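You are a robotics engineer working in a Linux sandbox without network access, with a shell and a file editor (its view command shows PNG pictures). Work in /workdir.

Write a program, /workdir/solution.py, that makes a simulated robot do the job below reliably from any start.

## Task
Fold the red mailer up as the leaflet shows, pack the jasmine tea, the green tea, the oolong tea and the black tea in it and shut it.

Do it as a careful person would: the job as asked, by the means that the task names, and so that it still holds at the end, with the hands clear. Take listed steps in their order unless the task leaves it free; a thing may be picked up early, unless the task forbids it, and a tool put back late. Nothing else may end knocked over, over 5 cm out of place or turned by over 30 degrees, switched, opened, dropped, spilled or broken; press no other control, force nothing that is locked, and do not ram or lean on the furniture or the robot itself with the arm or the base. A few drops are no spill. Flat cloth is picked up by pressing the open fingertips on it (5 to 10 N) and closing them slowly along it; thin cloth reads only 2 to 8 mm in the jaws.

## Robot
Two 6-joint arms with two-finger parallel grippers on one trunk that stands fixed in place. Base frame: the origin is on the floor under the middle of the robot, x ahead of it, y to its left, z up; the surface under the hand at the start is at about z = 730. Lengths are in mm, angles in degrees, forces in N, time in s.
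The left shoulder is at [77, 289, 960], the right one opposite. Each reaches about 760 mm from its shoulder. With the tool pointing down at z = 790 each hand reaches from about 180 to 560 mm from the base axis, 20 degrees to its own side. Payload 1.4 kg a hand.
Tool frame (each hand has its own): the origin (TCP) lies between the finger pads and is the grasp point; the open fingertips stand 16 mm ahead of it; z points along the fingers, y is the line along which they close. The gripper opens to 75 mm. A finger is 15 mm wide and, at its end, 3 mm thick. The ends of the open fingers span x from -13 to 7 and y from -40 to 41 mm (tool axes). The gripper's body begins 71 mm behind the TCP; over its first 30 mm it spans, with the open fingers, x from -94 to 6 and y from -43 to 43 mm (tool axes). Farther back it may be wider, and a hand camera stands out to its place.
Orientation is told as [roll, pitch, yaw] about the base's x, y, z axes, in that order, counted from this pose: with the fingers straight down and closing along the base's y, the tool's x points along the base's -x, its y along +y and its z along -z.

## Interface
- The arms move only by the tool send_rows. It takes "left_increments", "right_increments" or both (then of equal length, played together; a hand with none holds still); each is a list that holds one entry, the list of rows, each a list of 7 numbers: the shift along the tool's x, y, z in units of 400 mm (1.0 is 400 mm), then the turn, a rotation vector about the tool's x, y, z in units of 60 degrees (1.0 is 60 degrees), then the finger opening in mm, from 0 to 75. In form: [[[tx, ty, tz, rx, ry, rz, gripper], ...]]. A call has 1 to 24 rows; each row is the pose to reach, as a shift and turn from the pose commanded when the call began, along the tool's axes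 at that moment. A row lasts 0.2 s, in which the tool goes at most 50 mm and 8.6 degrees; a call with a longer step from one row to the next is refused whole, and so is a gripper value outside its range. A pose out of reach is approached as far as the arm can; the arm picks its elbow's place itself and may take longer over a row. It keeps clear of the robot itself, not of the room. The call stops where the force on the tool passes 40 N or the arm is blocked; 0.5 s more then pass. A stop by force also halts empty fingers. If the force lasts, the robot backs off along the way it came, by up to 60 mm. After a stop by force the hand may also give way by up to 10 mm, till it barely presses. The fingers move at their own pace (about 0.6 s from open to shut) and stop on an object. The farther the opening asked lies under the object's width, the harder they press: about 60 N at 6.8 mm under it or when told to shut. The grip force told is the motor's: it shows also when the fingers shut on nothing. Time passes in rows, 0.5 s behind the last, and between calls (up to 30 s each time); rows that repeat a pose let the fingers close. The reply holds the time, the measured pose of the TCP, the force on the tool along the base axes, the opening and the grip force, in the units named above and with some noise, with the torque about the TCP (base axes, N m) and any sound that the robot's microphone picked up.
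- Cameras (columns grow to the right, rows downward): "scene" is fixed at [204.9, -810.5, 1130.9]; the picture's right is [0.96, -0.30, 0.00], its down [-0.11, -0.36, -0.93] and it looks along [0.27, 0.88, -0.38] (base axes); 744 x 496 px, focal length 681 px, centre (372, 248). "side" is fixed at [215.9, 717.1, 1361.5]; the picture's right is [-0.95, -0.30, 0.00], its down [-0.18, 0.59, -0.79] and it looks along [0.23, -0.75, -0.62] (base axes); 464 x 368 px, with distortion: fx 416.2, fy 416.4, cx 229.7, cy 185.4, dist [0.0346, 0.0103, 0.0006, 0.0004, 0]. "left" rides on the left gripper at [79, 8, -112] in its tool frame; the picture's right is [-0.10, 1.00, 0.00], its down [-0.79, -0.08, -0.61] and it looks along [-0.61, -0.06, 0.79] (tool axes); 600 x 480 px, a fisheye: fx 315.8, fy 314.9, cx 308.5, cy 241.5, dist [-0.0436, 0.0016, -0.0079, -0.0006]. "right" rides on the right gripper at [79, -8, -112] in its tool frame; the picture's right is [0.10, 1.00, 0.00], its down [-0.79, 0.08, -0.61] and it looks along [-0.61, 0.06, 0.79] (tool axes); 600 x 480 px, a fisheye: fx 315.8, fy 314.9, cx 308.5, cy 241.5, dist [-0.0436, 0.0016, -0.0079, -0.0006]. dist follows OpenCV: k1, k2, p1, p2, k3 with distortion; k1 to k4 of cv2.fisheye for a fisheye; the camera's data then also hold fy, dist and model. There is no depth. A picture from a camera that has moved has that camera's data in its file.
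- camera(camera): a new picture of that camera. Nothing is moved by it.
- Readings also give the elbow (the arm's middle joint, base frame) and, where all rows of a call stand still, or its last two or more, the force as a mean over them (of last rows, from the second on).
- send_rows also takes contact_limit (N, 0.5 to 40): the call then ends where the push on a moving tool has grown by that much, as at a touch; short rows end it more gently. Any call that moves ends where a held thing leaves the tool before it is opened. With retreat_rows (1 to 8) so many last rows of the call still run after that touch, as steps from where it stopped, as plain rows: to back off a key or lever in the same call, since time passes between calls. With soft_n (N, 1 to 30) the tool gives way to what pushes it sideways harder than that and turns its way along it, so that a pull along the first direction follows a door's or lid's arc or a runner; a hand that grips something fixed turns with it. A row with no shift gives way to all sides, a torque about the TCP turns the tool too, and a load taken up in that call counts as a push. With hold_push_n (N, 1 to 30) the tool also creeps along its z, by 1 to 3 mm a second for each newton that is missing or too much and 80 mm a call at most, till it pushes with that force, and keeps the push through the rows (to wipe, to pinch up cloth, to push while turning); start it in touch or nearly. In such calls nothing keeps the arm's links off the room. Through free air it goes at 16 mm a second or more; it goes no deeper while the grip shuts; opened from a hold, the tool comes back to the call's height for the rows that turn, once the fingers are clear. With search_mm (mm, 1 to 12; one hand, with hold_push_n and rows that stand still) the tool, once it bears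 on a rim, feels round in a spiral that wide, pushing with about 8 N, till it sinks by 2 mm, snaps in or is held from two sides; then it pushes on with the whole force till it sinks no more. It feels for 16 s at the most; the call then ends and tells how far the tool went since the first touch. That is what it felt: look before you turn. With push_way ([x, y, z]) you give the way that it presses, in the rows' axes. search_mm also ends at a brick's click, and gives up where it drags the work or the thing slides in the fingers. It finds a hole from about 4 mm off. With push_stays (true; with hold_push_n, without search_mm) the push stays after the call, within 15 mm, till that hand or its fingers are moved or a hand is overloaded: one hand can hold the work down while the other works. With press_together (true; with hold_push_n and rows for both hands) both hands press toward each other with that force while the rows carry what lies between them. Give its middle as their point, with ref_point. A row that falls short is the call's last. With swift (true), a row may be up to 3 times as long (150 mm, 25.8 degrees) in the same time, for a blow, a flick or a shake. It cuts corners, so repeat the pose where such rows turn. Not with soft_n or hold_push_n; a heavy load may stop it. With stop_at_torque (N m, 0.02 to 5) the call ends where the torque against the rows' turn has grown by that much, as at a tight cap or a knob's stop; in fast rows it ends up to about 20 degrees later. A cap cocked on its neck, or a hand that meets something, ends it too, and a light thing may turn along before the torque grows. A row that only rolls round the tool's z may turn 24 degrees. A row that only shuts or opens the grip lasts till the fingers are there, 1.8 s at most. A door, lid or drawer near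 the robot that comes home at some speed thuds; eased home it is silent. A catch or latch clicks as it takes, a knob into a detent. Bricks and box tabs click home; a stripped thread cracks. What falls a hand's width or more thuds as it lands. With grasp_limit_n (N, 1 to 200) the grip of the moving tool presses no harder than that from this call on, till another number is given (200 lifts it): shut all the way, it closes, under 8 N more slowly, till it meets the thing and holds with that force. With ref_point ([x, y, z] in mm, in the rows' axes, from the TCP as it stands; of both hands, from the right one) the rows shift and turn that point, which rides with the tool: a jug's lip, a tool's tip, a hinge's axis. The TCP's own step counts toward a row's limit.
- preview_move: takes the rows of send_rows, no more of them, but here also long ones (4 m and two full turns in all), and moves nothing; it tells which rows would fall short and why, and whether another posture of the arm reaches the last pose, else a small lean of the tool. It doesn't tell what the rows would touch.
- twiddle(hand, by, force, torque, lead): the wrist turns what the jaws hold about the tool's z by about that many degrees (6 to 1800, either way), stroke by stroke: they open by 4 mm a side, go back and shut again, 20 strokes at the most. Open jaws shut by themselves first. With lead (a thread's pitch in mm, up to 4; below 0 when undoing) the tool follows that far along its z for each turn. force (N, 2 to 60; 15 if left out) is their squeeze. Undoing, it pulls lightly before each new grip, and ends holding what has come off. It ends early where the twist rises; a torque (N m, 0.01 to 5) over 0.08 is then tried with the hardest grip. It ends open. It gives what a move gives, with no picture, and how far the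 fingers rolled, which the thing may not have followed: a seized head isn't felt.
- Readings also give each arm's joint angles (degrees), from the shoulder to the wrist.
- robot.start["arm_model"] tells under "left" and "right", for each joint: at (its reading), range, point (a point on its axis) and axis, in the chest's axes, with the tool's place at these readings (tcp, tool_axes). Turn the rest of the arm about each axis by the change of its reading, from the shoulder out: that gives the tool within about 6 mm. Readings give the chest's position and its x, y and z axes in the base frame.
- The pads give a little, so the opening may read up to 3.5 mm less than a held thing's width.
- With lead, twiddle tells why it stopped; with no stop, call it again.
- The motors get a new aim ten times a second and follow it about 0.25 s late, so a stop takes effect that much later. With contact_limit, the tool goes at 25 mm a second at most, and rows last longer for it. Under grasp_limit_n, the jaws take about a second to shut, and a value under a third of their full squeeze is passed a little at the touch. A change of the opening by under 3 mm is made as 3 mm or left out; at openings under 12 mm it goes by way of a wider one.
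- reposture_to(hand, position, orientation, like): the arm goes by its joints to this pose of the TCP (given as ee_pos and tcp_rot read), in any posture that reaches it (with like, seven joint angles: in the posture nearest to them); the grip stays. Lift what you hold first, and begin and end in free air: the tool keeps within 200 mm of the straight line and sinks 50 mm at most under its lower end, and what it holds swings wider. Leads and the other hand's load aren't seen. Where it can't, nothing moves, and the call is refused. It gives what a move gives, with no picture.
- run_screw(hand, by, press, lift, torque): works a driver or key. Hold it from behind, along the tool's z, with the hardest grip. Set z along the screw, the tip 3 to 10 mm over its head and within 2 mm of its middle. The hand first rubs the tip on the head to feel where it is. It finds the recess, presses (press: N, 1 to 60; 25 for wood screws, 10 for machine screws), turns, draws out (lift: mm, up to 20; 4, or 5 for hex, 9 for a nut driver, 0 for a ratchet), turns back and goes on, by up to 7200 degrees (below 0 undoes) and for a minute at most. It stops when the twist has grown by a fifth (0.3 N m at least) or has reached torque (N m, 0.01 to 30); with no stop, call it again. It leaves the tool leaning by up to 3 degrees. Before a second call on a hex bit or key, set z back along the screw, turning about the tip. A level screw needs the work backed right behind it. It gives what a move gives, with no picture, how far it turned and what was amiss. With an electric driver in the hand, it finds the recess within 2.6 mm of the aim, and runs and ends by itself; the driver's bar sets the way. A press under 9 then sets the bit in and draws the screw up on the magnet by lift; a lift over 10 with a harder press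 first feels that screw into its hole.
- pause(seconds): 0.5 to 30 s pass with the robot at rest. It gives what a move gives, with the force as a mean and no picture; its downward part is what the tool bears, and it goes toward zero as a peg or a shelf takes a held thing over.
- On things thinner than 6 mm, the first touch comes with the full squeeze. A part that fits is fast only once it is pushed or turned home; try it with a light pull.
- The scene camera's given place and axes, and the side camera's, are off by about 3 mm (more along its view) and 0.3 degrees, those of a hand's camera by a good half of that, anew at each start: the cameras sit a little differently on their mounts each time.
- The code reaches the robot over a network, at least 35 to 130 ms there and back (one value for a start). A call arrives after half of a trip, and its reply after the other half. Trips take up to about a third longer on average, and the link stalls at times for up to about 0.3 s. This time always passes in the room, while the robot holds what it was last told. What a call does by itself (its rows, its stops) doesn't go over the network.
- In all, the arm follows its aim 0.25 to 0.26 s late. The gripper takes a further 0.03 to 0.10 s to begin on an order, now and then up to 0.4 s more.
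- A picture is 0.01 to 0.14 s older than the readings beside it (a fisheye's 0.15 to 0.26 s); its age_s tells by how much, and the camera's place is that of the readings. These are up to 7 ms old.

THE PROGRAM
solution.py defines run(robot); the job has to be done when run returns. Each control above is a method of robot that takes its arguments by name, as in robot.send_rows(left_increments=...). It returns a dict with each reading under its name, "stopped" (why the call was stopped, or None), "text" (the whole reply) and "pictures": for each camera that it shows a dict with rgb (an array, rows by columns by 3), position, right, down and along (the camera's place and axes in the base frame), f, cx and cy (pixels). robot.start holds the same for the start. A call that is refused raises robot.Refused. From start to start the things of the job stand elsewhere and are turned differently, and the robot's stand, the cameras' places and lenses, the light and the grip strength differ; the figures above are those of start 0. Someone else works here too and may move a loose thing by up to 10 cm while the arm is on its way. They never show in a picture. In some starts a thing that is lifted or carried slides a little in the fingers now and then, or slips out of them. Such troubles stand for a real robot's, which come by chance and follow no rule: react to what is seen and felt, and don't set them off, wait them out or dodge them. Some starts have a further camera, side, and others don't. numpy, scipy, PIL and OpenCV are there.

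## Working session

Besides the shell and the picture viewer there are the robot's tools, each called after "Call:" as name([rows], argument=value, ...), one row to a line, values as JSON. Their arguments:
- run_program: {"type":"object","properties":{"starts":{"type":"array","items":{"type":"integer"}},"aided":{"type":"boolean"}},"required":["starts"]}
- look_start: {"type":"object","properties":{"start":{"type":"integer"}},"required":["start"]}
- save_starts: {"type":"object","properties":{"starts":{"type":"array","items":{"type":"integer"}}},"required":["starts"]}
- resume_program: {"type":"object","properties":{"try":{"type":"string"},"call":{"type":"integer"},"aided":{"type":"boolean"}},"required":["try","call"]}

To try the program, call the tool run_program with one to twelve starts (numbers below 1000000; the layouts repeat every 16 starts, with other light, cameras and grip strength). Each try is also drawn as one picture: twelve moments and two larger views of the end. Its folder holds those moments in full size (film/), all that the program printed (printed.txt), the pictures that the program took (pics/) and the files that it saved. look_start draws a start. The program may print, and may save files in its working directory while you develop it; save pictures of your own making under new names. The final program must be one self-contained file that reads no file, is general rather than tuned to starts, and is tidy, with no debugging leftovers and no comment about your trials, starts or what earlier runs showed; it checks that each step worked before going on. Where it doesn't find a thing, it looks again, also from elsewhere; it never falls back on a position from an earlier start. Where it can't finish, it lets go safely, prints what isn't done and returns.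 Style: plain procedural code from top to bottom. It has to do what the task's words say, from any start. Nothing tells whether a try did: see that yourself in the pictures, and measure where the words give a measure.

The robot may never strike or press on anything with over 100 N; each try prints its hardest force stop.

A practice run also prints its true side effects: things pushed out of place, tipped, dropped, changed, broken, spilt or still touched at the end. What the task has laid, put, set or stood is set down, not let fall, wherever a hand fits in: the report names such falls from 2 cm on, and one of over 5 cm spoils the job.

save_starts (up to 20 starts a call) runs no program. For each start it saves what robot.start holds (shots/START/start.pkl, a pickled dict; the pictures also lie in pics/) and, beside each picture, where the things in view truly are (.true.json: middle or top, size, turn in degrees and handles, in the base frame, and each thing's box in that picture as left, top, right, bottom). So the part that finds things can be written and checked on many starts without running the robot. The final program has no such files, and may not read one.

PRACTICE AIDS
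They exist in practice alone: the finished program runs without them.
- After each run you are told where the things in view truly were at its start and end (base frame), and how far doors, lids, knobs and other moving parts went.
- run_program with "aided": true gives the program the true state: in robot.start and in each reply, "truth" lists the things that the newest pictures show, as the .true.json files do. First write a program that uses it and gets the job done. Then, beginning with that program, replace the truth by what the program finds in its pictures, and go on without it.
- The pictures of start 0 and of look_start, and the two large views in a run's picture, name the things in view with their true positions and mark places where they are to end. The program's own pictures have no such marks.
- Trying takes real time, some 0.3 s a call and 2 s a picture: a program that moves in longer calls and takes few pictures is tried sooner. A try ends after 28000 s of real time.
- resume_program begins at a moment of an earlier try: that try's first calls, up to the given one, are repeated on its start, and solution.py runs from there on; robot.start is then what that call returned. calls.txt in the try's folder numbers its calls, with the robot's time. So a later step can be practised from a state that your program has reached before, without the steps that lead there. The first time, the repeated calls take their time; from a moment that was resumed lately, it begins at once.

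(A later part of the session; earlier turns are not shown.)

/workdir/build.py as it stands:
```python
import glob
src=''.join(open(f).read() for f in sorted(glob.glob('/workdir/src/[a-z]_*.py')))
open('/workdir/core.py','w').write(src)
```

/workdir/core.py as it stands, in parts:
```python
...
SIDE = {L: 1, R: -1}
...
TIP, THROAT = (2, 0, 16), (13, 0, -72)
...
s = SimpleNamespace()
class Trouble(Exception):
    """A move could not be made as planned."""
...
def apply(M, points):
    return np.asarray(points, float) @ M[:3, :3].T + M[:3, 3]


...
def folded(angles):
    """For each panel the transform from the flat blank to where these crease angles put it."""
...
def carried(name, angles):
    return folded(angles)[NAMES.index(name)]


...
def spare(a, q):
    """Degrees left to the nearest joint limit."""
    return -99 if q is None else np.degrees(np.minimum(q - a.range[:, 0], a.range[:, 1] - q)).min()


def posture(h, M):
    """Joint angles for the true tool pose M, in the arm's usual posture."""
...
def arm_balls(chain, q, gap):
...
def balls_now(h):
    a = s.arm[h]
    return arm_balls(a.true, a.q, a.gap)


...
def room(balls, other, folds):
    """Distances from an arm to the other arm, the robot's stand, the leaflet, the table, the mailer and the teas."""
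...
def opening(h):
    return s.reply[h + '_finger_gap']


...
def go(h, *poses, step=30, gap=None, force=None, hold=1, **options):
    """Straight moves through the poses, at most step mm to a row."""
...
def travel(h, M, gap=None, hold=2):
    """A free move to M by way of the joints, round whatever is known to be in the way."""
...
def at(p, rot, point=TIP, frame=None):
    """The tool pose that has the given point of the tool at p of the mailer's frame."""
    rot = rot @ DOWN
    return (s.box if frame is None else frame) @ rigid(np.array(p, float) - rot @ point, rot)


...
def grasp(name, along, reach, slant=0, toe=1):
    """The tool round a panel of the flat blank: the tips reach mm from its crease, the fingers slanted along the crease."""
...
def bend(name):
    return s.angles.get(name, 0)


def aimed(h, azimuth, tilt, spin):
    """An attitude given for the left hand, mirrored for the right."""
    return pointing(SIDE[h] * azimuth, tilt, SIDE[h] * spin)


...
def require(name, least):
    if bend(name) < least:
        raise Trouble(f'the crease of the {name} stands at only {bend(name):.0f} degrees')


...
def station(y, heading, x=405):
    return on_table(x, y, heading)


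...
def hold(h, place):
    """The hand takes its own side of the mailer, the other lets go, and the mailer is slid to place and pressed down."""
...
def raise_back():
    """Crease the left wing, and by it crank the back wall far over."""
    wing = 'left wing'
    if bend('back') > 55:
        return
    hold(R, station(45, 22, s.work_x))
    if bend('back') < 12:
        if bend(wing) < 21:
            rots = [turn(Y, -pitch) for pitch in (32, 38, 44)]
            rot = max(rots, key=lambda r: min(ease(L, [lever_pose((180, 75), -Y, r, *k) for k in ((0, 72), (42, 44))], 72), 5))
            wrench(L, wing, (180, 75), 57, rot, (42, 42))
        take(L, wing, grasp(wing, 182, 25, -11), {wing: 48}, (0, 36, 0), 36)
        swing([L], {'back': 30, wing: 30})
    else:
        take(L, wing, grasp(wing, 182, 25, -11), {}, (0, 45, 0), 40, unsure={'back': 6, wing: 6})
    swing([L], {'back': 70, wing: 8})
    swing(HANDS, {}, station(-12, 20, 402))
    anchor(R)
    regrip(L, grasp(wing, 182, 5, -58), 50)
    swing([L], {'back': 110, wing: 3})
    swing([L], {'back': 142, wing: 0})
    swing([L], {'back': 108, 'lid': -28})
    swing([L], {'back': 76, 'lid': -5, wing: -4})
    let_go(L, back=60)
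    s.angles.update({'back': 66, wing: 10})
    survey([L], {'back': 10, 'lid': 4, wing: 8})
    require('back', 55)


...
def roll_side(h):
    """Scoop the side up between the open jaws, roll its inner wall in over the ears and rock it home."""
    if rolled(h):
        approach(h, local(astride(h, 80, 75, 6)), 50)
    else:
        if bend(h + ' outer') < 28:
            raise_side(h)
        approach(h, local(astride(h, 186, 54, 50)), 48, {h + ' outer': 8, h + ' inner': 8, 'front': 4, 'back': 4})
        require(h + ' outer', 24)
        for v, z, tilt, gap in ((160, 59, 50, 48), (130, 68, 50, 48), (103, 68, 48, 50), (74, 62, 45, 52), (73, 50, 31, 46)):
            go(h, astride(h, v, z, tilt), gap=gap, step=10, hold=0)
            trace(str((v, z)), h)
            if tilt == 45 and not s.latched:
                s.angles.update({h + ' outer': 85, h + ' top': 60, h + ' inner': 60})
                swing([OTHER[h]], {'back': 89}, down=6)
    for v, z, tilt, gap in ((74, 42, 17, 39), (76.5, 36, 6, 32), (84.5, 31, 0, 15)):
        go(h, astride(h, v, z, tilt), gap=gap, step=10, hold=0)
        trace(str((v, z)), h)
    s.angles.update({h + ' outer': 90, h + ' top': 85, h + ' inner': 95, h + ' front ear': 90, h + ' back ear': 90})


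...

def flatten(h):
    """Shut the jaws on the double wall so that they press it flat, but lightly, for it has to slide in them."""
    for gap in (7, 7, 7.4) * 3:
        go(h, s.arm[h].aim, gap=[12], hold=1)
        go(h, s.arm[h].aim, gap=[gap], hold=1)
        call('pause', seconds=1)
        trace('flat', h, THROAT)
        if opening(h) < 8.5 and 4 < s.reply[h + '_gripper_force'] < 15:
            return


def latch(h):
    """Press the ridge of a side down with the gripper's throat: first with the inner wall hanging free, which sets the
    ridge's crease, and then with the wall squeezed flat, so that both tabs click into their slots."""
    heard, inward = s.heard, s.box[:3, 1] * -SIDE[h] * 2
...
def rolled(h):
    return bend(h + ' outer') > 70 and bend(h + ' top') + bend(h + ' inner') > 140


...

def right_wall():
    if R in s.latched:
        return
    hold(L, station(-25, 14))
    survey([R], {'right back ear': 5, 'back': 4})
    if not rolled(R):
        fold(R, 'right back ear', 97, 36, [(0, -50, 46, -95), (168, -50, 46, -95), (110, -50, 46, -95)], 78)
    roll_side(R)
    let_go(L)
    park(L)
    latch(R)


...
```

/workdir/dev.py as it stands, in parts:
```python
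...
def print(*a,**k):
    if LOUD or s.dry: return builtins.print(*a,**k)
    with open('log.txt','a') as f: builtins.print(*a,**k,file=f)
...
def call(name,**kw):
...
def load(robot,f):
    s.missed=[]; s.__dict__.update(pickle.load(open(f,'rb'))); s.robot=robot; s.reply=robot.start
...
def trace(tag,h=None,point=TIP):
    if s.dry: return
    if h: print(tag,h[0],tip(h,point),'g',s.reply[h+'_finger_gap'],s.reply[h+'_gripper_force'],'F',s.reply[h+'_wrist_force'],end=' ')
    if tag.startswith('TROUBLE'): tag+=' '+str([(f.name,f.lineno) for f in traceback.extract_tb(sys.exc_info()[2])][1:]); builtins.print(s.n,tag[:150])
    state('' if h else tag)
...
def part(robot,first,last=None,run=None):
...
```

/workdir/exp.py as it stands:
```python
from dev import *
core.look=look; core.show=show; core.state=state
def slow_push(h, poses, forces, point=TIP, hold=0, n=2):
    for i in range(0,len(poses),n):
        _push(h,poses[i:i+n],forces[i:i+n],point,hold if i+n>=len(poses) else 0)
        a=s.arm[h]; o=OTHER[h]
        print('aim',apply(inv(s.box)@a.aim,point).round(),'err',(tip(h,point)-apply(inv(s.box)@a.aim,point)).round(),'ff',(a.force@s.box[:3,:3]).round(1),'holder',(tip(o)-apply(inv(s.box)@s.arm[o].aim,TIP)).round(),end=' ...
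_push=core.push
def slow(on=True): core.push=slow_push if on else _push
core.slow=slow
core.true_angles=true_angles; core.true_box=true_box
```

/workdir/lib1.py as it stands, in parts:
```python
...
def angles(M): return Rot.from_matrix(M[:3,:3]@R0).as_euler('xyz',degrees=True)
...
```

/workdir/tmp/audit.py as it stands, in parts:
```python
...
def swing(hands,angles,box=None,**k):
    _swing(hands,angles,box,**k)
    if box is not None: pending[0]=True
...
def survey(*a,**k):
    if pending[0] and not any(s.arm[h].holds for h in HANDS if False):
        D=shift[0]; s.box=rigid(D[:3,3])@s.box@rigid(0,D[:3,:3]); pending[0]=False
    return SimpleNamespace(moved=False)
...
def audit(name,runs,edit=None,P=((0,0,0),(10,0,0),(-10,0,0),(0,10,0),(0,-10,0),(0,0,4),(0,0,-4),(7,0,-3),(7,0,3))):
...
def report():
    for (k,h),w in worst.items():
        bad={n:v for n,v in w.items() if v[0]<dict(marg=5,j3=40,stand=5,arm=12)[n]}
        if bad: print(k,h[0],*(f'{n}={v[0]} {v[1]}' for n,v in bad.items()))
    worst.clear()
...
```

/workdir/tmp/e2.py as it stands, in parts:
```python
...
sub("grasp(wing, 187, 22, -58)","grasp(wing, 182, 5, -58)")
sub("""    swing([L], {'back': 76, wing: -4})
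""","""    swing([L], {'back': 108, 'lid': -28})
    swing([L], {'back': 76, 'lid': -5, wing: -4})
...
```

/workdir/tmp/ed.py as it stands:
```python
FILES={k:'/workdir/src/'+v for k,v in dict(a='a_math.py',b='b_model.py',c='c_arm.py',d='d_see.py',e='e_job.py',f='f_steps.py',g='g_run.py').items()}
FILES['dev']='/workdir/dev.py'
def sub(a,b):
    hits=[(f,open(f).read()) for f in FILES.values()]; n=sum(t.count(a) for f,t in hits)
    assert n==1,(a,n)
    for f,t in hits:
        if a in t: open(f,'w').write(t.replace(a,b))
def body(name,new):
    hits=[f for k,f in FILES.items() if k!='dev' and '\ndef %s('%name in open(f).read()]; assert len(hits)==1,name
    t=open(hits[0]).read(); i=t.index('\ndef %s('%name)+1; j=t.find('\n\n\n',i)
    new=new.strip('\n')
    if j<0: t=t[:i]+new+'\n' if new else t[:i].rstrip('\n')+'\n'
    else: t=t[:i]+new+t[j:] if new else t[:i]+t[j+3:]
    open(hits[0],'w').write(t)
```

```bash
cd /workdir/tmp; cat > e3.py <<'EOF'
from ed import *
sub("""    swing([L], {'back': 108, 'lid': -28})
    swing([L], {'back': 76, 'lid': -5, wing: -4})
""","""    swing([L], {'back': 76, wing: -4})
""")
sub("grasp(wing, 182, 5, -58)","grasp(wing, 182, 8, -58)")
sub("""def right_wall():
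""","""def lean_lid(h):
    \"\"\"Push the upright lid back a little, so that its wing is out of the way of the side.\"\"\"
    front, back = (at(apply(carried('lid', {'back': 90, 'lid': lid}), [200, SIDE[h] * 45, 2]), aimed(h, 0, 45, -90)) for lid in (26, -30))
    travel(h, front, 0)
    go(h, back, step=12, hold=2)
    trace('leant', h)
    go(h, front, step=20)
    s.angles['lid'] = -6


def right_wall():
""")
sub("""    survey([R], {'right back ear': 5, 'back': 4})
    if not rolled(R):
""","""    survey([R], {'right back ear': 5, 'back': 4})
    if not rolled(R):
        lean_lid(R)
""")
EOF
python e3.py; cd ..; python build.py; cd tmp; cat > a3.py <<'EOF'
from audit import *
P=((0,0,0),(10,0,0),(-10,0,0),(7,0,-4),(7,0,4),(0,-10,0))
runs=['/workdir/runs/117_start33']
audit('right_wall',runs,P=P); report()
EOF
time python a3.py; cd ..; grep "## right_wall" runs/117_start{33,35}/log.txt;  cat > solution.py <<'EOF'
import sys; sys.path.insert(0,'/workdir')
from exp import *
def run(robot): s.keep=0; part(robot,'right_wall','right_wall')
EOF
```

```text
  FAIL 33(0,0,0) the hands would meet right_wall:1776 lean_lid:1763 travel:571
  FAIL 33(10,0,0) the hands would meet right_wall:1776 lean_lid:1763 travel:571
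  FAIL 33(-10,0,0) no free way for the right hand right_wall:1776 lean_lid:1763 travel:569
  FAIL 33(7,0,-4) no free way for the right hand right_wall:1776 lean_lid:1763 travel:569
  FAIL 33(7,0,4) the hands would meet right_wall:1776 lean_lid:1763 travel:571
  FAIL 33(0,-10,0) the hands would meet right_wall:1776 lean_lid:1763 travel:571
runs/117_start33/log.txt:## right_wall call 412 t 609.8 real 884
runs/117_start35/log.txt:## right_wall call 462 t 671.6 real 959
real	0m3.989s
user	0m3.669s
sys	0m0.227s
```

```bash
cd /workdir/tmp; cat > a4.py <<'EOF'
from audit import *
load(Rb,'/workdir/runs/117_start33/c412.pkl')
core.hold(L,station(-25,14))
F=folded({**s.angles,'lid':0})
for az,tilt,spin,v in product((-30,-50),(35,46,60),(-95,-60,0,30),(60,70)):
    P=[at(apply(carried('lid', {'back': 90, 'lid': lid}), [200, -v, 2]), aimed(R,az,tilt,spin)) for lid in (26,0,-30)]
    out=[]
    for M,lid in zip(P,(0,0,-30)):
        q=posture(R,M)
        if q is None: out.append('none'); continue
        b=arm_balls(s.arm[R].true,q,0); r=room(b[b[:,3]>4],balls_now(L),folded({**s.angles,'lid':lid}))
        out.append('sp %.0f j3 %.0f arm %.0f mail %.0f stand %.0f'%(spare(s.arm[R],q),np.degrees(q[2]),r['arm'],r['mailer'],r['stand']))
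    print(az,tilt,spin,v,' | '.join(out))
EOF
python a4.py
```

```text
-30 35 -95 60 sp 43 j3 123 arm -14 mail 40 stand 167 | sp 41 j3 112 arm -6 mail 4 stand 203 | sp 39 j3 102 arm 14 mail 13 stand 236
-30 35 -95 70 sp 41 j3 123 arm -5 mail 41 stand 169 | sp 40 j3 113 arm 3 mail 4 stand 205 | sp 38 j3 103 arm 22 mail 13 stand 239
-30 35 -60 60 sp 59 j3 116 arm -15 mail 29 stand 191 | sp 70 j3 105 arm 1 mail -7 stand 228 | sp 70 j3 94 arm 35 mail 12 stand 263
-30 35 -60 70 sp 58 j3 117 arm -5 mail 29 stand 193 | sp 69 j3 106 arm 8 mail -7 stand 230 | sp 71 j3 95 arm 39 mail 12 stand 265
-30 35 0 60 sp 63 j3 112 arm 29 mail 5 stand 143 | sp 70 j3 101 arm 43 mail -2 stand 179 | sp 68 j3 89 arm 71 mail 4 stand 212
-30 35 0 70 sp 62 j3 113 arm 39 mail 10 stand 145 | sp 70 j3 101 arm 52 mail -2 stand 181 | sp 68 j3 90 arm 78 mail 5 stand 214
-30 35 30 60 sp 60 j3 115 arm 48 mail 20 stand 150 | sp 71 j3 104 arm 40 mail -4 stand 185 | sp 70 j3 92 arm 33 mail 4 stand 216
-30 35 30 70 sp 60 j3 115 arm 58 mail 26 stand 152 | sp 71 j3 104 arm 50 mail -2 stand 187 | sp 69 j3 92 arm 43 mail 4 stand 218
-30 46 -95 60 sp 40 j3 135 arm -8 mail 44 stand 153 | sp 42 j3 126 arm -1 mail 7 stand 189 | sp 41 j3 116 arm 17 mail 14 stand 224
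-30 46 -95 70 sp 39 j3 136 arm 1 mail 44 stand 155 | sp 41 j3 126 arm 7 mail 7 stand 191 | sp 39 j3 117 arm 25 mail 14 stand 226
-30 46 -60 60 sp 46 j3 129 arm -2 mail 40 stand 177 | sp 56 j3 119 arm -2 mail 2 stand 214 | sp 66 j3 109 arm 25 mail 14 stand 251
-30 46 -60 70 sp 45 j3 130 arm 7 mail 40 stand 179 | sp 55 j3 120 arm 7 mail 2 stand 216 | sp 65 j3 110 arm 31 mail 14 stand 254
-30 46 0 60 sp 49 j3 126 arm 38 mail 21 stand 123 | sp 60 j3 115 arm 44 mail -8 stand 160 | sp 70 j3 105 arm 66 mail 8 stand 195
-30 46 0 70 sp 49 j3 126 arm 48 mail 25 stand 125 | sp 59 j3 116 arm 53 mail -4 stand 162 | sp 70 j3 105 arm 74 mail 8 stand 198
-30 46 30 60 sp 47 j3 128 arm 53 mail 31 stand 129 | sp 58 j3 117 arm 54 mail -5 stand 164 | sp 68 j3 107 arm 45 mail 7 stand 197
-30 46 30 70 sp 47 j3 128 arm 63 mail 32 stand 131 | sp 57 j3 118 arm 63 mail -2 stand 166 | sp 68 j3 107 arm 55 mail 7 stand 199
-30 60 -95 60 sp 26 j3 149 arm 6 mail 47 stand 137 | sp 35 j3 140 arm 3 mail 10 stand 164 | sp 43 j3 130 arm 25 mail 15 stand 181
-30 60 -95 70 sp 26 j3 149 arm 14 mail 47 stand 139 | sp 35 j3 140 arm 12 mail 10 stand 165 | sp 42 j3 130 arm 33 mail 15 stand 182
-30 60 -60 60 sp 31 j3 144 arm 16 mail 45 stand 163 | sp 40 j3 135 arm 5 mail 8 stand 190 | sp 50 j3 125 arm 19 mail 14 stand 207
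-30 60 -60 70 sp 31 j3 144 arm 25 mail 45 stand 164 | sp 40 j3 135 arm 15 mail 8 stand 191 | sp 50 j3 125 arm 27 mail 14 stand 209
-30 60 0 60 sp 35 j3 140 arm 52 mail 37 stand 108 | sp 45 j3 130 arm 49 mail 0 stand 145 | sp 55 j3 120 arm 66 mail 11 stand 184
-30 60 0 70 sp 35 j3 140 arm 61 mail 37 stand 110 | sp 44 j3 131 arm 59 mail 1 stand 147 | sp 55 j3 120 arm 74 mail 11 stand 187
-30 60 30 60 sp 34 j3 141 arm 63 mail 37 stand 105 | sp 44 j3 131 arm 68 mail -0 stand 142 | sp 54 j3 121 arm 65 mail 8 stand 179
-30 60 30 70 sp 34 j3 141 arm 73 mail 37 stand 108 | sp 44 j3 131 arm 78 mail 1 stand 145 | sp 54 j3 121 arm 74 mail 8 stand 181
-50 35 -95 60 sp 40 j3 117 arm -2 mail 32 stand 187 | sp 39 j3 106 arm 14 mail 1 stand 223 | sp 38 j3 95 arm 28 mail 10 stand 255
-50 35 -95 70 sp 39 j3 117 arm 7 mail 38 stand 189 | sp 37 j3 106 arm 23 mail 1 stand 225 | sp 36 j3 95 arm 37 mail 10 stand 257
-50 35 -60 60 sp 65 j3 110 arm 10 mail 20 stand 207 | sp 63 j3 98 arm 28 mail -6 stand 244 | sp 60 j3 85 arm 56 mail 9 stand 279
-50 35 -60 70 sp 65 j3 110 arm 19 mail 20 stand 209 | sp 63 j3 98 arm 35 mail -6 stand 246 | sp 60 j3 86 arm 61 mail 9 stand 281
-50 35 0 60 sp 64 j3 105 arm 49 mail -1 stand 163 | sp 61 j3 92 arm 65 mail -9 stand 199 | sp 57 j3 78 arm 92 mail -1 stand 231
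-50 35 0 70 sp 63 j3 105 arm 59 mail 6 stand 165 | sp 60 j3 92 arm 74 mail -4 stand 201 | sp 56 j3 78 arm 99 mail -0 stand 234
-50 35 30 60 sp 62 j3 107 arm 70 mail 17 stand 174 | sp 62 j3 95 arm 59 mail -6 stand 209 | sp 59 j3 81 arm 56 mail -1 stand 239
-50 35 30 70 sp 62 j3 107 arm 79 mail 20 stand 176 | sp 62 j3 95 arm 69 mail -5 stand 211 | sp 58 j3 81 arm 66 mail -0 stand 241
-50 46 -95 60 sp 41 j3 128 arm 10 mail 40 stand 176 | sp 40 j3 118 arm 20 mail 3 stand 212 | sp 40 j3 107 arm 36 mail 10 stand 245
-50 46 -95 70 sp 40 j3 128 arm 20 mail 40 stand 179 | sp 39 j3 118 arm 29 mail 3 stand 214 | sp 38 j3 108 arm 46 mail 10 stand 247
-50 46 -60 60 sp 54 j3 121 arm 26 mail 31 stand 197 | sp 58 j3 111 arm 34 mail -5 stand 234 | sp 58 j3 99 arm 55 mail 10 stand 269
-50 46 -60 70 sp 54 j3 121 arm 35 mail 31 stand 199 | sp 58 j3 111 arm 43 mail -4 stand 236 | sp 57 j3 99 arm 62 mail 10 stand 272
-50 46 0 60 sp 55 j3 116 arm 62 mail 12 stand 146 | sp 55 j3 104 arm 72 mail -2 stand 182 | sp 55 j3 92 arm 94 mail 1 stand 217
-50 46 0 70 sp 54 j3 116 arm 72 mail 19 stand 148 | sp 54 j3 104 arm 81 mail -2 stand 185 | sp 54 j3 92 arm 102 mail 2 stand 220
-50 46 30 60 sp 54 j3 117 arm 79 mail 21 stand 156 | sp 54 j3 106 arm 74 mail -2 stand 192 | sp 54 j3 94 arm 69 mail -0 stand 223
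-50 46 30 70 sp 53 j3 117 arm 89 mail 23 stand 158 | sp 53 j3 106 arm 84 mail -2 stand 194 | sp 53 j3 94 arm 79 mail -0 stand 225
-50 60 -95 60 sp 34 j3 141 arm 30 mail 43 stand 162 | sp 44 j3 131 arm 30 mail 5 stand 198 | sp 45 j3 121 arm 48 mail 10 stand 227
-50 60 -95 70 sp 34 j3 141 arm 39 mail 43 stand 164 | sp 44 j3 131 arm 40 mail 5 stand 200 | sp 44 j3 121 arm 58 mail 10 stand 229
-50 60 -60 60 sp 40 j3 135 arm 48 mail 40 stand 185 | sp 49 j3 125 arm 47 mail 2 stand 222 | sp 49 j3 114 arm 59 mail 10 stand 249
-50 60 -60 70 sp 40 j3 135 arm 57 mail 40 stand 187 | sp 48 j3 124 arm 57 mail 2 stand 224 | sp 48 j3 114 arm 68 mail 10 stand 250
-50 60 0 60 sp 45 j3 128 arm 79 mail 26 stand 130 | sp 45 j3 118 arm 83 mail -5 stand 167 | sp 45 j3 106 arm 100 mail 2 stand 205
-50 60 0 70 sp 44 j3 128 arm 89 mail 27 stand 132 | sp 44 j3 117 arm 93 mail -2 stand 169 | sp 44 j3 106 arm 109 mail 3 stand 208
-50 60 30 60 sp 43 j3 128 arm 84 mail 20 stand 135 | sp 43 j3 118 arm 87 mail -5 stand 171 | sp 44 j3 106 arm 88 mail -1 stand 206
-50 60 30 70 sp 42 j3 128 arm 94 mail 23 stand 137 | sp 42 j3 118 arm 97 mail -4 stand 173 | sp 43 j3 106 arm 97 mail -1 stand 208
```

```bash
cd /workdir/tmp; cat > e4.py <<'EOF'
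from ed import *
sub("[200, SIDE[h] * 45, 2]), aimed(h, 0, 45, -90))","[200, SIDE[h] * 65, 2]), aimed(h, -50, 60, -60))")
EOF
python e4.py; cd ..; python build.py; cd tmp; python a3.py
```

```text
(no output)
```

Call:
resume_program(try="117_start33", call=412, aided=true)

```text
start 33: the program ran to its end; ended at 734 s after 86 calls; force stops 1, the hardest at 40 N; side effects: none; picture: runs/119_start33/film.png
truly, at the start (base frame, mm): red mailer middle [333.0, -17.0, 731.0], turned -107.0 degrees; jasmine tea middle [250.0, 349.0, 740.0], turned -163.0 degrees; red mailer inside top [337.0, -19.0, 732.0], turned -107.0 degrees; green tea middle [354.0, -274.0, 740.0], turned 140.0 degrees; oolong tea middle [361.0, 295.0, 740.0], turned -147.0 degrees; black tea middle [464.0, -277.0, 740.0], turned -173.0 degrees; red mailer left front ear middle [286.0, 116.0, 731.0], turned to -0.0 degrees (shut 90.0, open 0.0); red mailer left wall top middle [378.0, 130.0, 731.0], turned to 0.0 degrees (shut 90.0, open 0.0); red mailer left inner wall middle [387.0, 160.0, 731.0], turned to 0.0 degrees (shut 90.0, open 0.0); red mailer left outer wall middle [369.0, 99.0, 731.0], turned to -0.0 degrees (shut 90.0, open 0.0); red mailer right outer wall middle [298.0, -134.0, 731.0], turned to -0.0 degrees (shut 90.0, open 0.0); red mailer right wall top middle [289.0, -164.0, 731.0], turned to 0.0 degrees (shut 90.0, open 0.0); red mailer right inner wall middle [280.0, -195.0, 731.0], turned to 0.0 degrees (shut 90.0, open 0.0); red mailer right back ear middle [381.0, -151.0, 731.0], turned to 0.0 degrees (shut 90.0, open 0.0); red mailer right front ear middle [220.0, -102.0, 731.0], turned to -0.0 degrees (shut 90.0, open 0.0); red mailer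 front wall middle [252.0, 7.0, 731.0], turned to 0.0 degrees (shut 90.0, open 0.0)
truly, at the end (base frame, mm): red mailer middle [413.0, -23.0, 731.0], turned -73.0 degrees; jasmine tea middle [250.0, 349.0, 740.0], turned -163.0 degrees; red mailer inside top [417.0, -22.0, 732.0], turned -73.0 degrees; green tea middle [357.0, -285.0, 740.0], turned 91.0 degrees; oolong tea middle [366.0, 343.0, 740.0], turned -81.0 degrees; black tea middle [464.0, -277.0, 740.0], turned -173.0 degrees; red mailer right wall top middle [439.0, -109.0, 790.0], turned to 89.6 degrees (shut 90.0, open 0.0); red mailer right lid wing middle [499.0, -106.0, 846.0], turned to 0.4 degrees (shut 90.0, open 0.0); red mailer right back ear middle [470.0, -100.0, 759.0], turned to 89.5 degrees (shut 90.0, open 0.0); red mailer right inner wall middle [438.0, -106.0, 761.0], turned to 89.7 degrees (shut 90.0, open 0.0); red mailer right outer wall middle [440.0, -112.0, 761.0], turned to 89.5 degrees (shut 90.0, open 0.0); red mailer right front ear middle [410.0, -118.0, 759.0], turned to 89.5 degrees (shut 90.0, open 0.0); red mailer lid middle [470.0, -6.0, 845.0], turned to -1.1 degrees (shut 90.0, open 0.0); red mailer back wall middle [468.0, -7.0, 761.0], turned to 89.4 degrees (shut 90.0, open 0.0); red mailer front wall middle [360.0, -39.0, 760.0], turned to 90.9 degrees (shut 90.0, open 0.0); red mailer tuck flap middle [472.0, -6.0, 925.0], turned to 0.4 degrees (shut 90.0, open 0.0)
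truly, parts that move: red mailer left front ear turns from 90 (shut) to 0 (open) degrees: -0 at the start, -71.5 to 164.9 on the way, 89.5 at the end; red mailer left wall top turns from 90 (shut) to 0 (open) degrees: 0 at the start, -1.4 to 92.1 on the way, 87.6 at the end; red mailer left inner wall turns from 90 (shut) to 0 (open) degrees: 0 at the start, 0 to 136.1 on the way, 91.6 at the end; red mailer left outer wall turns from 90 (shut) to 0 (open) degrees: -0 at the start, -2 to 90.5 on the way, 89.5 at the end; red mailer right outer wall turns from 90 (shut) to 0 (open) degrees: -0 at the start, -5.2 to 90.5 on the way, 89.5 at the end; red mailer right wall top turns from 90 (shut) to 0 (open) degrees: 0 at the start, -2.1 to 90.8 on the way, 89.6 at the end; red mailer right inner wall turns from 90 (shut) to 0 (open) degrees: 0 at the start, 0 to 131.8 on the way, 89.7 at the end; red mailer right back ear turns from 90 (shut) to 0 (open) degrees: 0 at the start, -2.1 to 164.3 on the way, 89.5 at the end
from /workdir/runs/117_start33/c412.pkl
The mailer is folded, packed and shut.
```

```bash
cd /workdir; cut -c1-190 runs/119_start33/log.txt | head -50
```

```text
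## right_wall call 412 t 610.1 real 773
  sv 416 off [-7. -0.] -0.4 moved 2 0 q 0.86 1s 
took l [-2.3 89.9 34.2] g 7.5 38.7 F [3.6, -2.1, 0.8]  T 417 27 -14  lfe=90 lt=90 li=91 lo=90 ri=58 rbe=61 rfe=89 lbe=90
swung l [-1.6 91.6 33. ] g 7.5 39.2 F [-2.9, 5.4, 4.1]  T 414 -22 13  lfe=90 lt=89 li=91 lo=90 front=91 back=91 lbe=90 lw=14 lid=5
  sv 430 off [-9.  1.] -0.7 moved 2 1 q 0.94 1s back 89/91 rbe 63/61?
leant r [ 86.7 -59.5 125.6] g 0.0 44.3 F [-8.8, 0.2, 0.4]  T 416 -22 15  lfe=90 lt=89 li=91 lo=90 rbe=61 front=91 lw=14 lid=-14
over r [ 50.6 -54.2  44.7] g 0.0 44.9 F [2.2, -0.6, 2.4]  T 416 -22 15  lfe=90 lt=89 li=91 lo=90 rbe=164 rfe=89 back=87 lid=-2
  sv 446 off [-8.  1.] -0.9 moved 3 1 q 0.88 1s back 90/87? rbe 88/88
  sv 450 off [-8.  2.] -0.8 moved 1 0 q 0.81 1s 
took r [ -12.  -170.3   25.1] g 1.8 35.4 F [1.9, 0.8, -0.9]  T 416 -22 15  lfe=90 lt=89 li=91 lo=90 ri=57 rfe=89 lbe=90 lw=14
swung r [ -11.6 -155.6   56.2] g 1.8 35.6 F [0.2, -1.2, -5.7]  T 416 -22 15  lfe=90 lt=89 li=91 lo=90 ro=25 ri=50 rbe=88 rfe=89 lbe=90
swung r [ -12.9 -132.7   78.4] g 1.8 35.8 F [-1.6, -2.4, -4.7]  T 416 -22 15 1 lfe=90 lt=89 li=91 lo=90 ro=49 ri=40 rbe=88 rfe=89 lbe=90
swung r [-14.3 -87.6  89. ] g 1.8 35.2 F [-4.1, -6.2, -0.9]  T 415 -22 14  lfe=90 lt=89 li=91 lo=90 ro=86 rt=-2 ri=24 rfe=89 lbe=90
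swung r [ -14.1 -133.9   73.5] g 1.8 35.6 F [5.6, 3.5, -0.1]  T 415 -22 14  lfe=90 lt=89 li=92 lo=90 ro=46 ri=50 rbe=88 rfe=89 lbe=90
  sv 464 off [-7.  4.] 0.2 moved 2 0 q 0.80 1s front 90/91 back 91/87 ro 40/41 ri 50/50
(160, 59) r [  31.6 -159.1   51.3] g 47.8 0.0 F [2.9, -1.2, -4.9]  T 415 -22 14  lfe=90 lt=89 li=92 lo=90 ro=43 ri=56 rbe=88 rfe=89 lw=14
(130, 68) r [  33.6 -130.5   63.9] g 47.8 0.0 F [4.1, -1.3, -4.3]  T 415 -22 14  lfe=90 lt=89 li=92 lo=90 ro=56 rt=2 ri=72 rbe=88 rfe=89 lw=14
(103, 68) r [  34.8 -103.    64.8] g 50.7 0.0 F [4.3, -0.3, -4.0]  T 415 -22 14  lfe=90 lt=89 li=92 lo=90 ro=62 rt=4 ri=88 rbe=88 rfe=89 lw=14
(74, 62) r [ 35.4 -78.5  56.9] g 50.7 0.5 F [2.7, -2.5, -1.3]  T 415 -22 14  lfe=90 lt=89 li=92 lo=90 ro=90 rt=3 ri=80 rbe=90 rfe=90 back=87
(73, 50) r [ 37.  -76.5  51.3] g 43.9 0.5 F [-1.3, -2.5, -4.2]  T 416 -22 15  lfe=90 lt=89 li=92 lo=90 ro=90 rt=6 ri=99 rbe=90 rfe=90 back=87
(74, 42) r [ 36.2 -76.6  42.6] g 38.2 0.8 F [-0.6, -1.6, -2.8]  T 416 -22 15  lfe=90 lt=89 li=92 lo=90 ro=90 rt=8 ri=117 rbe=90 rfe=90 back=87
(76.5, 36) r [ 35.7 -78.1  36.5] g 30.7 1.1 F [-3.4, -4.2, 2.9]  T 416 -22 15  lfe=90 lt=89 li=92 lo=90 ro=90 rt=9 ri=130 rbe=90 rfe=90 back=87
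  ! 472 stopped in row 2 (right hand): the held thing left the tool; the commanded pose is now the measured one
(84.5, 31) r [ 36.1 -87.3  33.1] g 13.3 5.6 F [-3.1, -4.5, 3.9]  T 415 -22 15  lfe=90 lt=89 li=92 lo=90 ro=90 rt=37 ri=130 rbe=90 rfe=90 back=87
  off 482 right [-0.5  5.3  3.5 13.2 -3.3  0.7] [0.7, 2.8, 17.6] []
  off 483 right [-2.2  3.2  5.  14.4 -9.2  4.1] [-2.2, -1.7, 5.7] ['hold_push_n', 'push_way']
  ! 483 stopped in row 17 (right hand): the force on the tool passed its limit at 40 N (the readings are from after the stop); the commanded pose is now the measured one
bore r [-36.1 -81.2  59.9] g 23.9 0.0 F [-2.2, -1.7, 5.7]  T 418 -22 16  lt=88 li=92 ro=89 rt=81 ri=86 rbe=89 rfe=90 front=91 back=87 lid=-2
flat r [-41.1 -84.3  63.2] g 7.8 8.2 F [2.6, 1.8, -0.2]  T 414 -16 15  lt=88 li=92 ro=90 rt=70 ri=110 rbe=90 rfe=90 front=91 back=88 lid=-1
  off 490 right [ 0.2  4.6  2.5 14.2 -2.4  0.3] [-3.8, -2.9, 10.7] ['hold_push_n', 'push_way']
  ! 490 heard: click, click
  ! 490 stopped in row 10 (right hand): the arm was blocked; the commanded pose is now the measured one
bore r [-41.5 -82.7  60.1] g 7.8 9.7 F [-3.8, -2.9, 10.7]  T 414 -16 15  lt=88 li=92 ro=90 rt=91 ri=90 rbe=90 rfe=90 front=91 back=89 lid=-1
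  sv 496 off [-8.  6.] -0.4 moved 3 2 q 0.77 1s tuck 11/0
END T 413 -23 17  ro=90 rt=90 ri=90 rbe=90 rfe=90 front=91 back=89 lid=-1
real 996 clock 733.1 calls 498
```

```bash
cd /workdir/tmp; cat > e5.py <<'EOF'
from ed import *
sub("""    survey([R], {'right back ear': 5, 'back': 4})
    if not rolled(R):
        lean_lid(R)
""","""    survey([R], {'right back ear': 5, 'back': 4, 'lid': 3})
    if not rolled(R):
        if bend('lid') > 4 or 12 < bend('right outer') < 33:
            lean_lid(R)
""")
sub("if bend(h + ' outer') < 28:","if bend(h + ' outer') < 33:")
sub("require(h + ' outer', 24)","require(h + ' outer', 30)")
sub("""    for gap in (7, 7, 7.4) * 3:
""","""    for k, gap in enumerate((7, 7, 7.4) * 3):
""")
sub("""< 15:
            return
""","""< 15:
            return
        felt = k and felt or s.reply[h + '_gripper_force'] > 1.5
        if k == 3 and not felt:
            raise Trouble(f'the {h} wall is not between the jaws')
""")
body('flatten','''
def flatten(h):
    """Shut the jaws on the double wall so that they press it flat, but lightly, for it has to slide in them."""
    forces = []
    for gap in (7, 7, 7.4) * 3:
        go(h, s.arm[h].aim, gap=[12], hold=1)
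        go(h, s.arm[h].aim, gap=[gap], hold=1)
        forces.append(call('pause', seconds=1)[h + '_gripper_force'])
        trace('flat', h, THROAT)
        if opening(h) < 8.5 and 4 < forces[-1] < 15:
            return
    if max(forces) < 1.5:
        raise Trouble(f'the {h} wall is not between the jaws')
''')
EOF
python e5.py; cd ..; python build.py; awk '/## left_ears/,0' runs/117_start37/log.txt | cut -c1-250 | head -30; grep -h "ro [0-9]*/\|lo [0-9]*/" runs/117_start*/log.txt | grep -v "tuck" | grep -o "[lr]o [0-9]*/[0-9]*" | sort | uniq -c | tr '\n' ' '; cat > solution.py <<'EOF'
import sys; sys.path.insert(0,'/workdir')
from exp import *
def run(robot): s.keep=0; core.slow(); part(robot,'left_ears','left_ears')
EOF
```

```text
## left_ears call 400 t 588.5 real 734
swung r [ -11.5 -171.9   24.2] g 1.9 32.8 F [-5.5, 1.7, 3.4]  T 397 -14 18 1 front=90 rfe=-34 back=57 ri=57 lw=28 lid=6
  sv 406 off [6. 1.] 0.4 moved 3 2 q 0.93 1s back 57/57 lw 15/28
over l [-49.1  57.9  26.7] g 0.0 28.8 F [4.7, -1.9, -1.9]  T 411 -22 15  front=108 lfe=4 rfe=-34 lt=1 li=56 ri=58
  sv 423 off [10.  4.] 1.5 moved 18 2 q 0.69 5s front 75/114? lfe 89/5
over l [66.2 55.  32.3] g 0.0 28.1 F [-0.3, 0.4, -3.1]  T 409 -21 16  rfe=-34 back=43 lbe=165 ri=58 lw=28 lid=6
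  sv 439 off [6. 2.] 0.7 moved 7 0 q 0.89 1s back 43/43? lfe 89/5 lbe 97/89
## right_ears call 439 t 647.0 real 826
  sv 444 off [6. 0.] 0.8 moved 2 0 q 0.84 1s lfe 89/5 li 58/56
  off 445 left [  3.   19.7  -4.5 -16.3   2.7   2.8] [-0.1, -0.8, 3.7] []
  ! 445 left hand out of reach, approached as far as the arm can: row 1 (row 1: the arm would meet the robot's body; short by 4.0 mm and 1.0 degrees)
TROUBLE the move ended early: out of reach [('right_ears', 1733), ('hold', 1464), ('take', 1184), ('go', 511), ('follow', 501), ('play', 491), ('send', 39), ('send', 441)] T 408 -21 16  lfe=5 rfe=-34 lt=1 li=56 lbe=89 ri=58
  sv 465 off [6. 3.] 0.8 moved 3 0 q 0.94 3s front 91/90 back 43/43 lid 7/6? tuck 0/0? lfe 43/5 lbe 89/89 lo 1/0 li 57/56 lw 28/28 rfe -34/-34 rbe 1/1 ro 0/0 ri 58/58 rw 1/0
  sv 469 off [5. 3.] 0.8 moved 2 0 q 0.95 1s lfe 43/5 li 57/56
  off 470 left [  2.5  19.1  -3.9 -16.6   2.7   2.5] [0.6, 1.5, 4.2] []
  ! 470 left hand out of reach, approached as far as the arm can: row 1 (row 1: the arm would meet the robot's body; short by 4.0 mm and 1.0 degrees)
TROUBLE the move ended early: out of reach [('right_ears', 1733), ('hold', 1464), ('take', 1184), ('go', 511), ('follow', 501), ('play', 491), ('send', 39), ('send', 441)] T 408 -21 16  front=90 lfe=5 rfe=-34 lt=1 li=56 back=43 lbe=89 lw=28 lid=6
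  sv 488 off [6. 3.] 0.8 moved 1 0 q 0.94 3s front 91/90 back 42/43 lid 7/6? tuck -0/0? lfe 43/5 lbe 89/89 lo 1/0 li 57/56 lw 28/28 rfe -34/-34 rbe 1/1 ro 0/0 ri 58/58 rw 1/0
  sv 492 off [5. 3.] 0.8 moved 1 0 q 0.95 1s lfe 43/5 li 57/56
  off 493 left [  2.6  18.8  -4.1 -15.9   2.4   2.6] [1.5, 0.6, 2.7] []
  ! 493 left hand out of reach, approached as far as the arm can: row 2 (row 2: the arm would meet the robot's body; short by 8.0 mm and 1.0 degrees)
TROUBLE the move ended early: out of reach [('right_ears', 1733), ('hold', 1464), ('take', 1184), ('go', 511), ('follow', 501), ('play', 491), ('send', 39), ('send', 441)] T 408 -21 16  front=90 lfe=5 rfe=-34 lt=1 li=56 back=43 lbe=89 lw=28 lid=6
  sv 510 off [6. 3.] 0.8 moved 1 0 q 0.94 3s front 91/90 back 42/43 lid 7/6? tuck -0/0? lfe 43/5 lbe 89/89 lo 1/0 li 57/56 lw 28/28 rfe -34/-34 rbe 1/1 ro -0/0 ri 58/58 rw 1/0
  sv 514 off [5. 3.] 0.8 moved 1 0 q 0.93 1s lfe 43/5 li 57/56
  off 515 left [  2.5  19.3  -4.  -16.6   2.6   2.7] [0.3, 2.0, 3.3] []
  ! 515 left hand out of reach, approached as far as the arm can: row 1 (row 1: the arm would meet the robot's body; short by 5.0 mm and 1.0 degrees)
END T 408 -21 16  lfe=5 rfe=-34 lt=1 li=56 lbe=89 ri=58 lw=28
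real 922 clock 761.2 calls 523
      1 lo 35/35       3 lo 37/37       1 lo 37/38       5 lo 38/38       1 lo 39/38       1 ro 21/22       1 ro 22/22       1 ro 24/23       3 ro 24/24       1 ro 26/25       1 ro 39/40       2 ro 39/41       2 ro 40/40       1 ro 40/41       3 ro 41/42 
```

Call:
resume_program(try="117_start37", call=400, aided=true)

```text
start 37: the program ran to its end; ended at 779 s after 132 calls; force stops 2, the hardest at 45 N; side effects: none; picture: runs/120_start37/film.png
truly, at the start (base frame, mm): red mailer middle [415.0, 71.0, 731.0], turned -120.0 degrees; jasmine tea middle [356.0, 379.0, 740.0], turned 64.0 degrees; red mailer inside top [418.0, 69.0, 732.0], turned -120.0 degrees; green tea middle [425.0, -173.0, 740.0], turned 81.0 degrees; oolong tea middle [625.0, 275.0, 740.0], turned 138.0 degrees; black tea middle [582.0, -200.0, 740.0], turned -122.0 degrees; red mailer front wall middle [341.0, 114.0, 731.0], turned to 0.0 degrees (shut 90.0, open 0.0); red mailer left front ear middle [399.0, 212.0, 731.0], turned to -0.0 degrees (shut 90.0, open 0.0); red mailer right front ear middle [285.0, 14.0, 731.0], turned to -0.0 degrees (shut 90.0, open 0.0); red mailer left outer wall middle [476.0, 177.0, 731.0], turned to -0.0 degrees (shut 90.0, open 0.0); red mailer left wall top middle [492.0, 204.0, 731.0], turned to 0.0 degrees (shut 90.0, open 0.0); red mailer right outer wall middle [354.0, -34.0, 731.0], turned to -0.0 degrees (shut 90.0, open 0.0); red mailer left inner wall middle [507.0, 232.0, 731.0], turned to 0.0 degrees (shut 90.0, open 0.0); red mailer right wall top middle [338.0, -62.0, 731.0], turned to 0.0 degrees (shut 90.0, open 0.0); red mailer back wall middle [489.0, 29.0, 731.0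], turned to -0.0 degrees (shut 90.0, open 0.0); red mailer left back ear middle [545.0, 128.0, 731.0], turned to 0.0 degrees (shut 90.0, open 0.0)
truly, at the end (base frame, mm): red mailer middle [411.0, -23.0, 731.0], turned -74.0 degrees; jasmine tea middle [356.0, 379.0, 740.0], turned 64.0 degrees; red mailer inside top [415.0, -22.0, 733.0], turned -74.0 degrees; green tea middle [450.0, 357.0, 740.0], turned 98.0 degrees; oolong tea middle [625.0, 275.0, 740.0], turned 138.0 degrees; black tea middle [613.0, -196.0, 740.0], turned -90.0 degrees; red mailer left lid wing middle [484.0, 105.0, 835.0], turned to 17.9 degrees (shut 90.0, open 0.0); red mailer left inner wall middle [363.0, 143.0, 755.0], turned to 56.5 degrees (shut 90.0, open 0.0); red mailer right front ear middle [362.0, -156.0, 732.0], turned to 1.3 degrees (shut 90.0, open 0.0); red mailer right inner wall middle [458.0, -188.0, 756.0], turned to 58.3 degrees (shut 90.0, open 0.0); red mailer left wall top middle [368.0, 125.0, 731.0], turned to -0.3 degrees (shut 90.0, open 0.0); red mailer left back ear middle [447.0, 106.0, 755.0], turned to -1.2 degrees (shut 90.0, open 0.0); red mailer left outer wall middle [377.0, 94.0, 731.0], turned to 0.0 degrees (shut 90.0, open 0.0); red mailer right wall top middle [453.0, -170.0, 731.0], turned to -0.6 degrees (shut 90.0, open 0.0); red mailer right outer wall middle [444.0, -140.0, 731.0], turned to 0.0 degrees (shut 90.0, open 0.0); red mailer right lid wing middle [547.0, -92.0, 832.0], turned to 0.2 degrees (shut 90.0, open 0.0)
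truly, parts that move: red mailer front wall turns from 90 (shut) to 0 (open) degrees: 0 at the start, -0.2 to 0.9 on the way, 0.1 at the end; red mailer left front ear turns from 90 (shut) to 0 (open) degrees: -0 at the start, -0.3 to 1.4 on the way, 0 at the end; red mailer right front ear turns from 90 (shut) to 0 (open) degrees: -0 at the start, -0 to 2.7 on the way, 1.3 at the end; red mailer left outer wall turns from 90 (shut) to 0 (open) degrees: -0 at the start, -1.2 to 0.7 on the way, 0 at the end; red mailer left wall top turns from 90 (shut) to 0 (open) degrees: 0 at the start, -0.3 to 0 on the way, -0.3 at the end; red mailer right outer wall turns from 90 (shut) to 0 (open) degrees: -0 at the start, -6.1 to 3 on the way, 0 at the end; red mailer left inner wall turns from 90 (shut) to 0 (open) degrees: 0 at the start, 0 to 56.6 on the way, 56.5 at the end; red mailer right wall top turns from 90 (shut) to 0 (open) degrees: 0 at the start, -0.9 to 0.2 on the way, -0.6 at the end
from /workdir/runs/117_start37/c400.pkl
408 TROUBLE the move ended early: out of reach [('left_ears', 1732), ('fold_front_ear', 1626), ('fold', 1158), ('sweep', 1148), ('go', 511), ('follow', 50
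442 TROUBLE the move ended early: stopped in row 4 (left hand): the force on the tool passed its limit at 44 N (the readings are from after the stop); the
482 TROUBLE the move ended early: stopped in row 2 (left hand): the force on the tool passed its limit at 45 N (the readings are from after the stop); the
Stopped because the move ended early: out of reach. Not done: fold the left ears.
```

```bash
cd /workdir; cut -c1-190 runs/120_start37/log.txt | head -30
```

```text
## left_ears call 400 t 588.0 real 396
swung r [  -8.5 -173.3   24.5] g 1.9 32.5 F [-4.8, 2.2, 2.5]  T 395 -16 19  rfe=1 back=61 ri=57 rbe=-1 lw=18
  sv 406 off [5. 1.] 0.6 moved 4 0 q 0.83 2s front 31/0 back 58/61 rfe -34/1
  ! 408 left hand out of reach, approached as far as the arm can: row 1 (row 1: the arm would meet the robot's body; short by 10.0 mm and 2.0 degrees)
TROUBLE the move ended early: out of reach [('left_ears', 1732), ('fold_front_ear', 1626), ('fold', 1158), ('sweep', 1148), ('go', 511), ('follow', 501), ('play', 491), ('send', 39), ('send'
  sv 428 off [7. 3.] 0.8 moved 2 0 q 0.95 5s front 0/0 back 60/61 lid 2/0 tuck 1/0 lfe 0/0? lbe -0/-1 lo 0/0 li 57/56 lw 19/18 rfe 1/1 rbe -1/-1 ro -0/0 ri 57/57 rw 2/0
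  sv 432 off [8. 4.] 0.9 moved 1 0 q 0.93 1s ri 57/57
took r [ -10.3 -173.3   25.9] g 1.9 33.8 F [4.7, 0.8, -0.3]  T 393 -18 19  rfe=1 back=61 ri=57 rbe=-1 lw=18
  sv 440 off [8. 1.] 0.7 moved 3 0 q 0.95 1s back 60/61
  ! 442 stopped in row 4 (left hand): the force on the tool passed its limit at 44 N (the readings are from after the stop); the commanded pose is now the measured one
TROUBLE the move ended early: stopped in row 4 (left hand): the force on the tool passed its limit at 44 N (the readings are from after the stop); the commanded pose is now the measured one 
  off 446 left [  4.2 -16.1  -2.5  18.8   1.7   4.9] [2.2, -2.1, -3.4] []
  ! 446 left hand out of reach, approached as far as the arm can: row 1 (row 1: the arm would meet the robot's body; short by 8.0 mm and 1.0 degrees)
  ! 447 left hand out of reach, approached as far as the arm can: row 1 (row 1: the arm would meet the robot's body; short by 33.0 mm and 1.0 degrees)
  sv 465 off [7. 3.] 0.5 moved 1 0 q 0.95 5s front 0/0 back 60/61 lid 1/0 tuck 1/0 lfe -0/0 lbe -1/-1 lo 0/0 li 57/56 lw 19/18 rfe 1/1 rbe -1/-1 ro -0/0 ri 58/58 rw 1/0
  sv 469 off [8. 4.] 0.5 moved 2 0 q 0.93 1s ri 57/58
took r [  -9.3 -173.9   26.7] g 1.9 34.1 F [-1.3, -0.7, 0.2]  T 394 -17 19  rfe=1 back=61 ri=57 rbe=-1 lw=18
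  sv 477 off [8. 1.] 0.5 moved 2 0 q 0.95 1s back 61/61
aim [-85. 123.  -8.] err [-13.  28.  10.] ff [0. 0. 0.] holder [ 0. -2. -1.]  T 394 -17 19  rfe=1 li=56 ri=57 rbe=-1
aim [-85. 124.  -3.] err [-13.  27.   5.] ff [0. 0. 0.] holder [ 0. -2. -1.]  T 394 -17 19  rfe=1 li=56 ri=57 rbe=-1
  near stand 481 left -1
  off 482 left [ -1.    2.9   3.2 -20.1   1.6  -6.4] [0.1, -0.6, -2.5] ['right_increments']
  ! 482 stopped in row 2 (left hand): the force on the tool passed its limit at 45 N (the readings are from after the stop); the commanded pose is now the measured one
TROUBLE the move ended early: stopped in row 2 (left hand): the force on the tool passed its limit at 45 N (the readings are from after the stop); the commanded pose is now the measured one 
  off 486 left [  6.1 -19.   -1.2  23.5  -0.6   8.1] [0.1, 1.9, 1.9] []
  ! 486 left hand out of reach, approached as far as the arm can: row 1 (row 1: the arm would meet the robot's body; short by 20.0 mm and 2.0 degrees)
  ! 487 left hand out of reach, approached as far as the arm can: row 1 (row 1: the arm would meet the robot's body; short by 42.0 mm and 2.0 degrees)
  ! 488 left hand out of reach, approached as far as the arm can: row 1 (row 1: the arm would meet the robot's body; short by 5.0 mm and 1.0 degrees)
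  sv 504 off [6. 3.] 0.9 moved 3 1 q 0.96 5s front -0/0 back 60/61 lid 2/0 tuck 2/0 lfe -0/0 lbe -1/-1 lo -0/0 li 57/56 lw 19/18 rfe 2/1 rbe -0/-1 ro -0/0 ri 57/58 rw 2/0
  sv 508 off [8. 4.] 1.0 moved 2 0 q 0.93 1s ri 57/58
```

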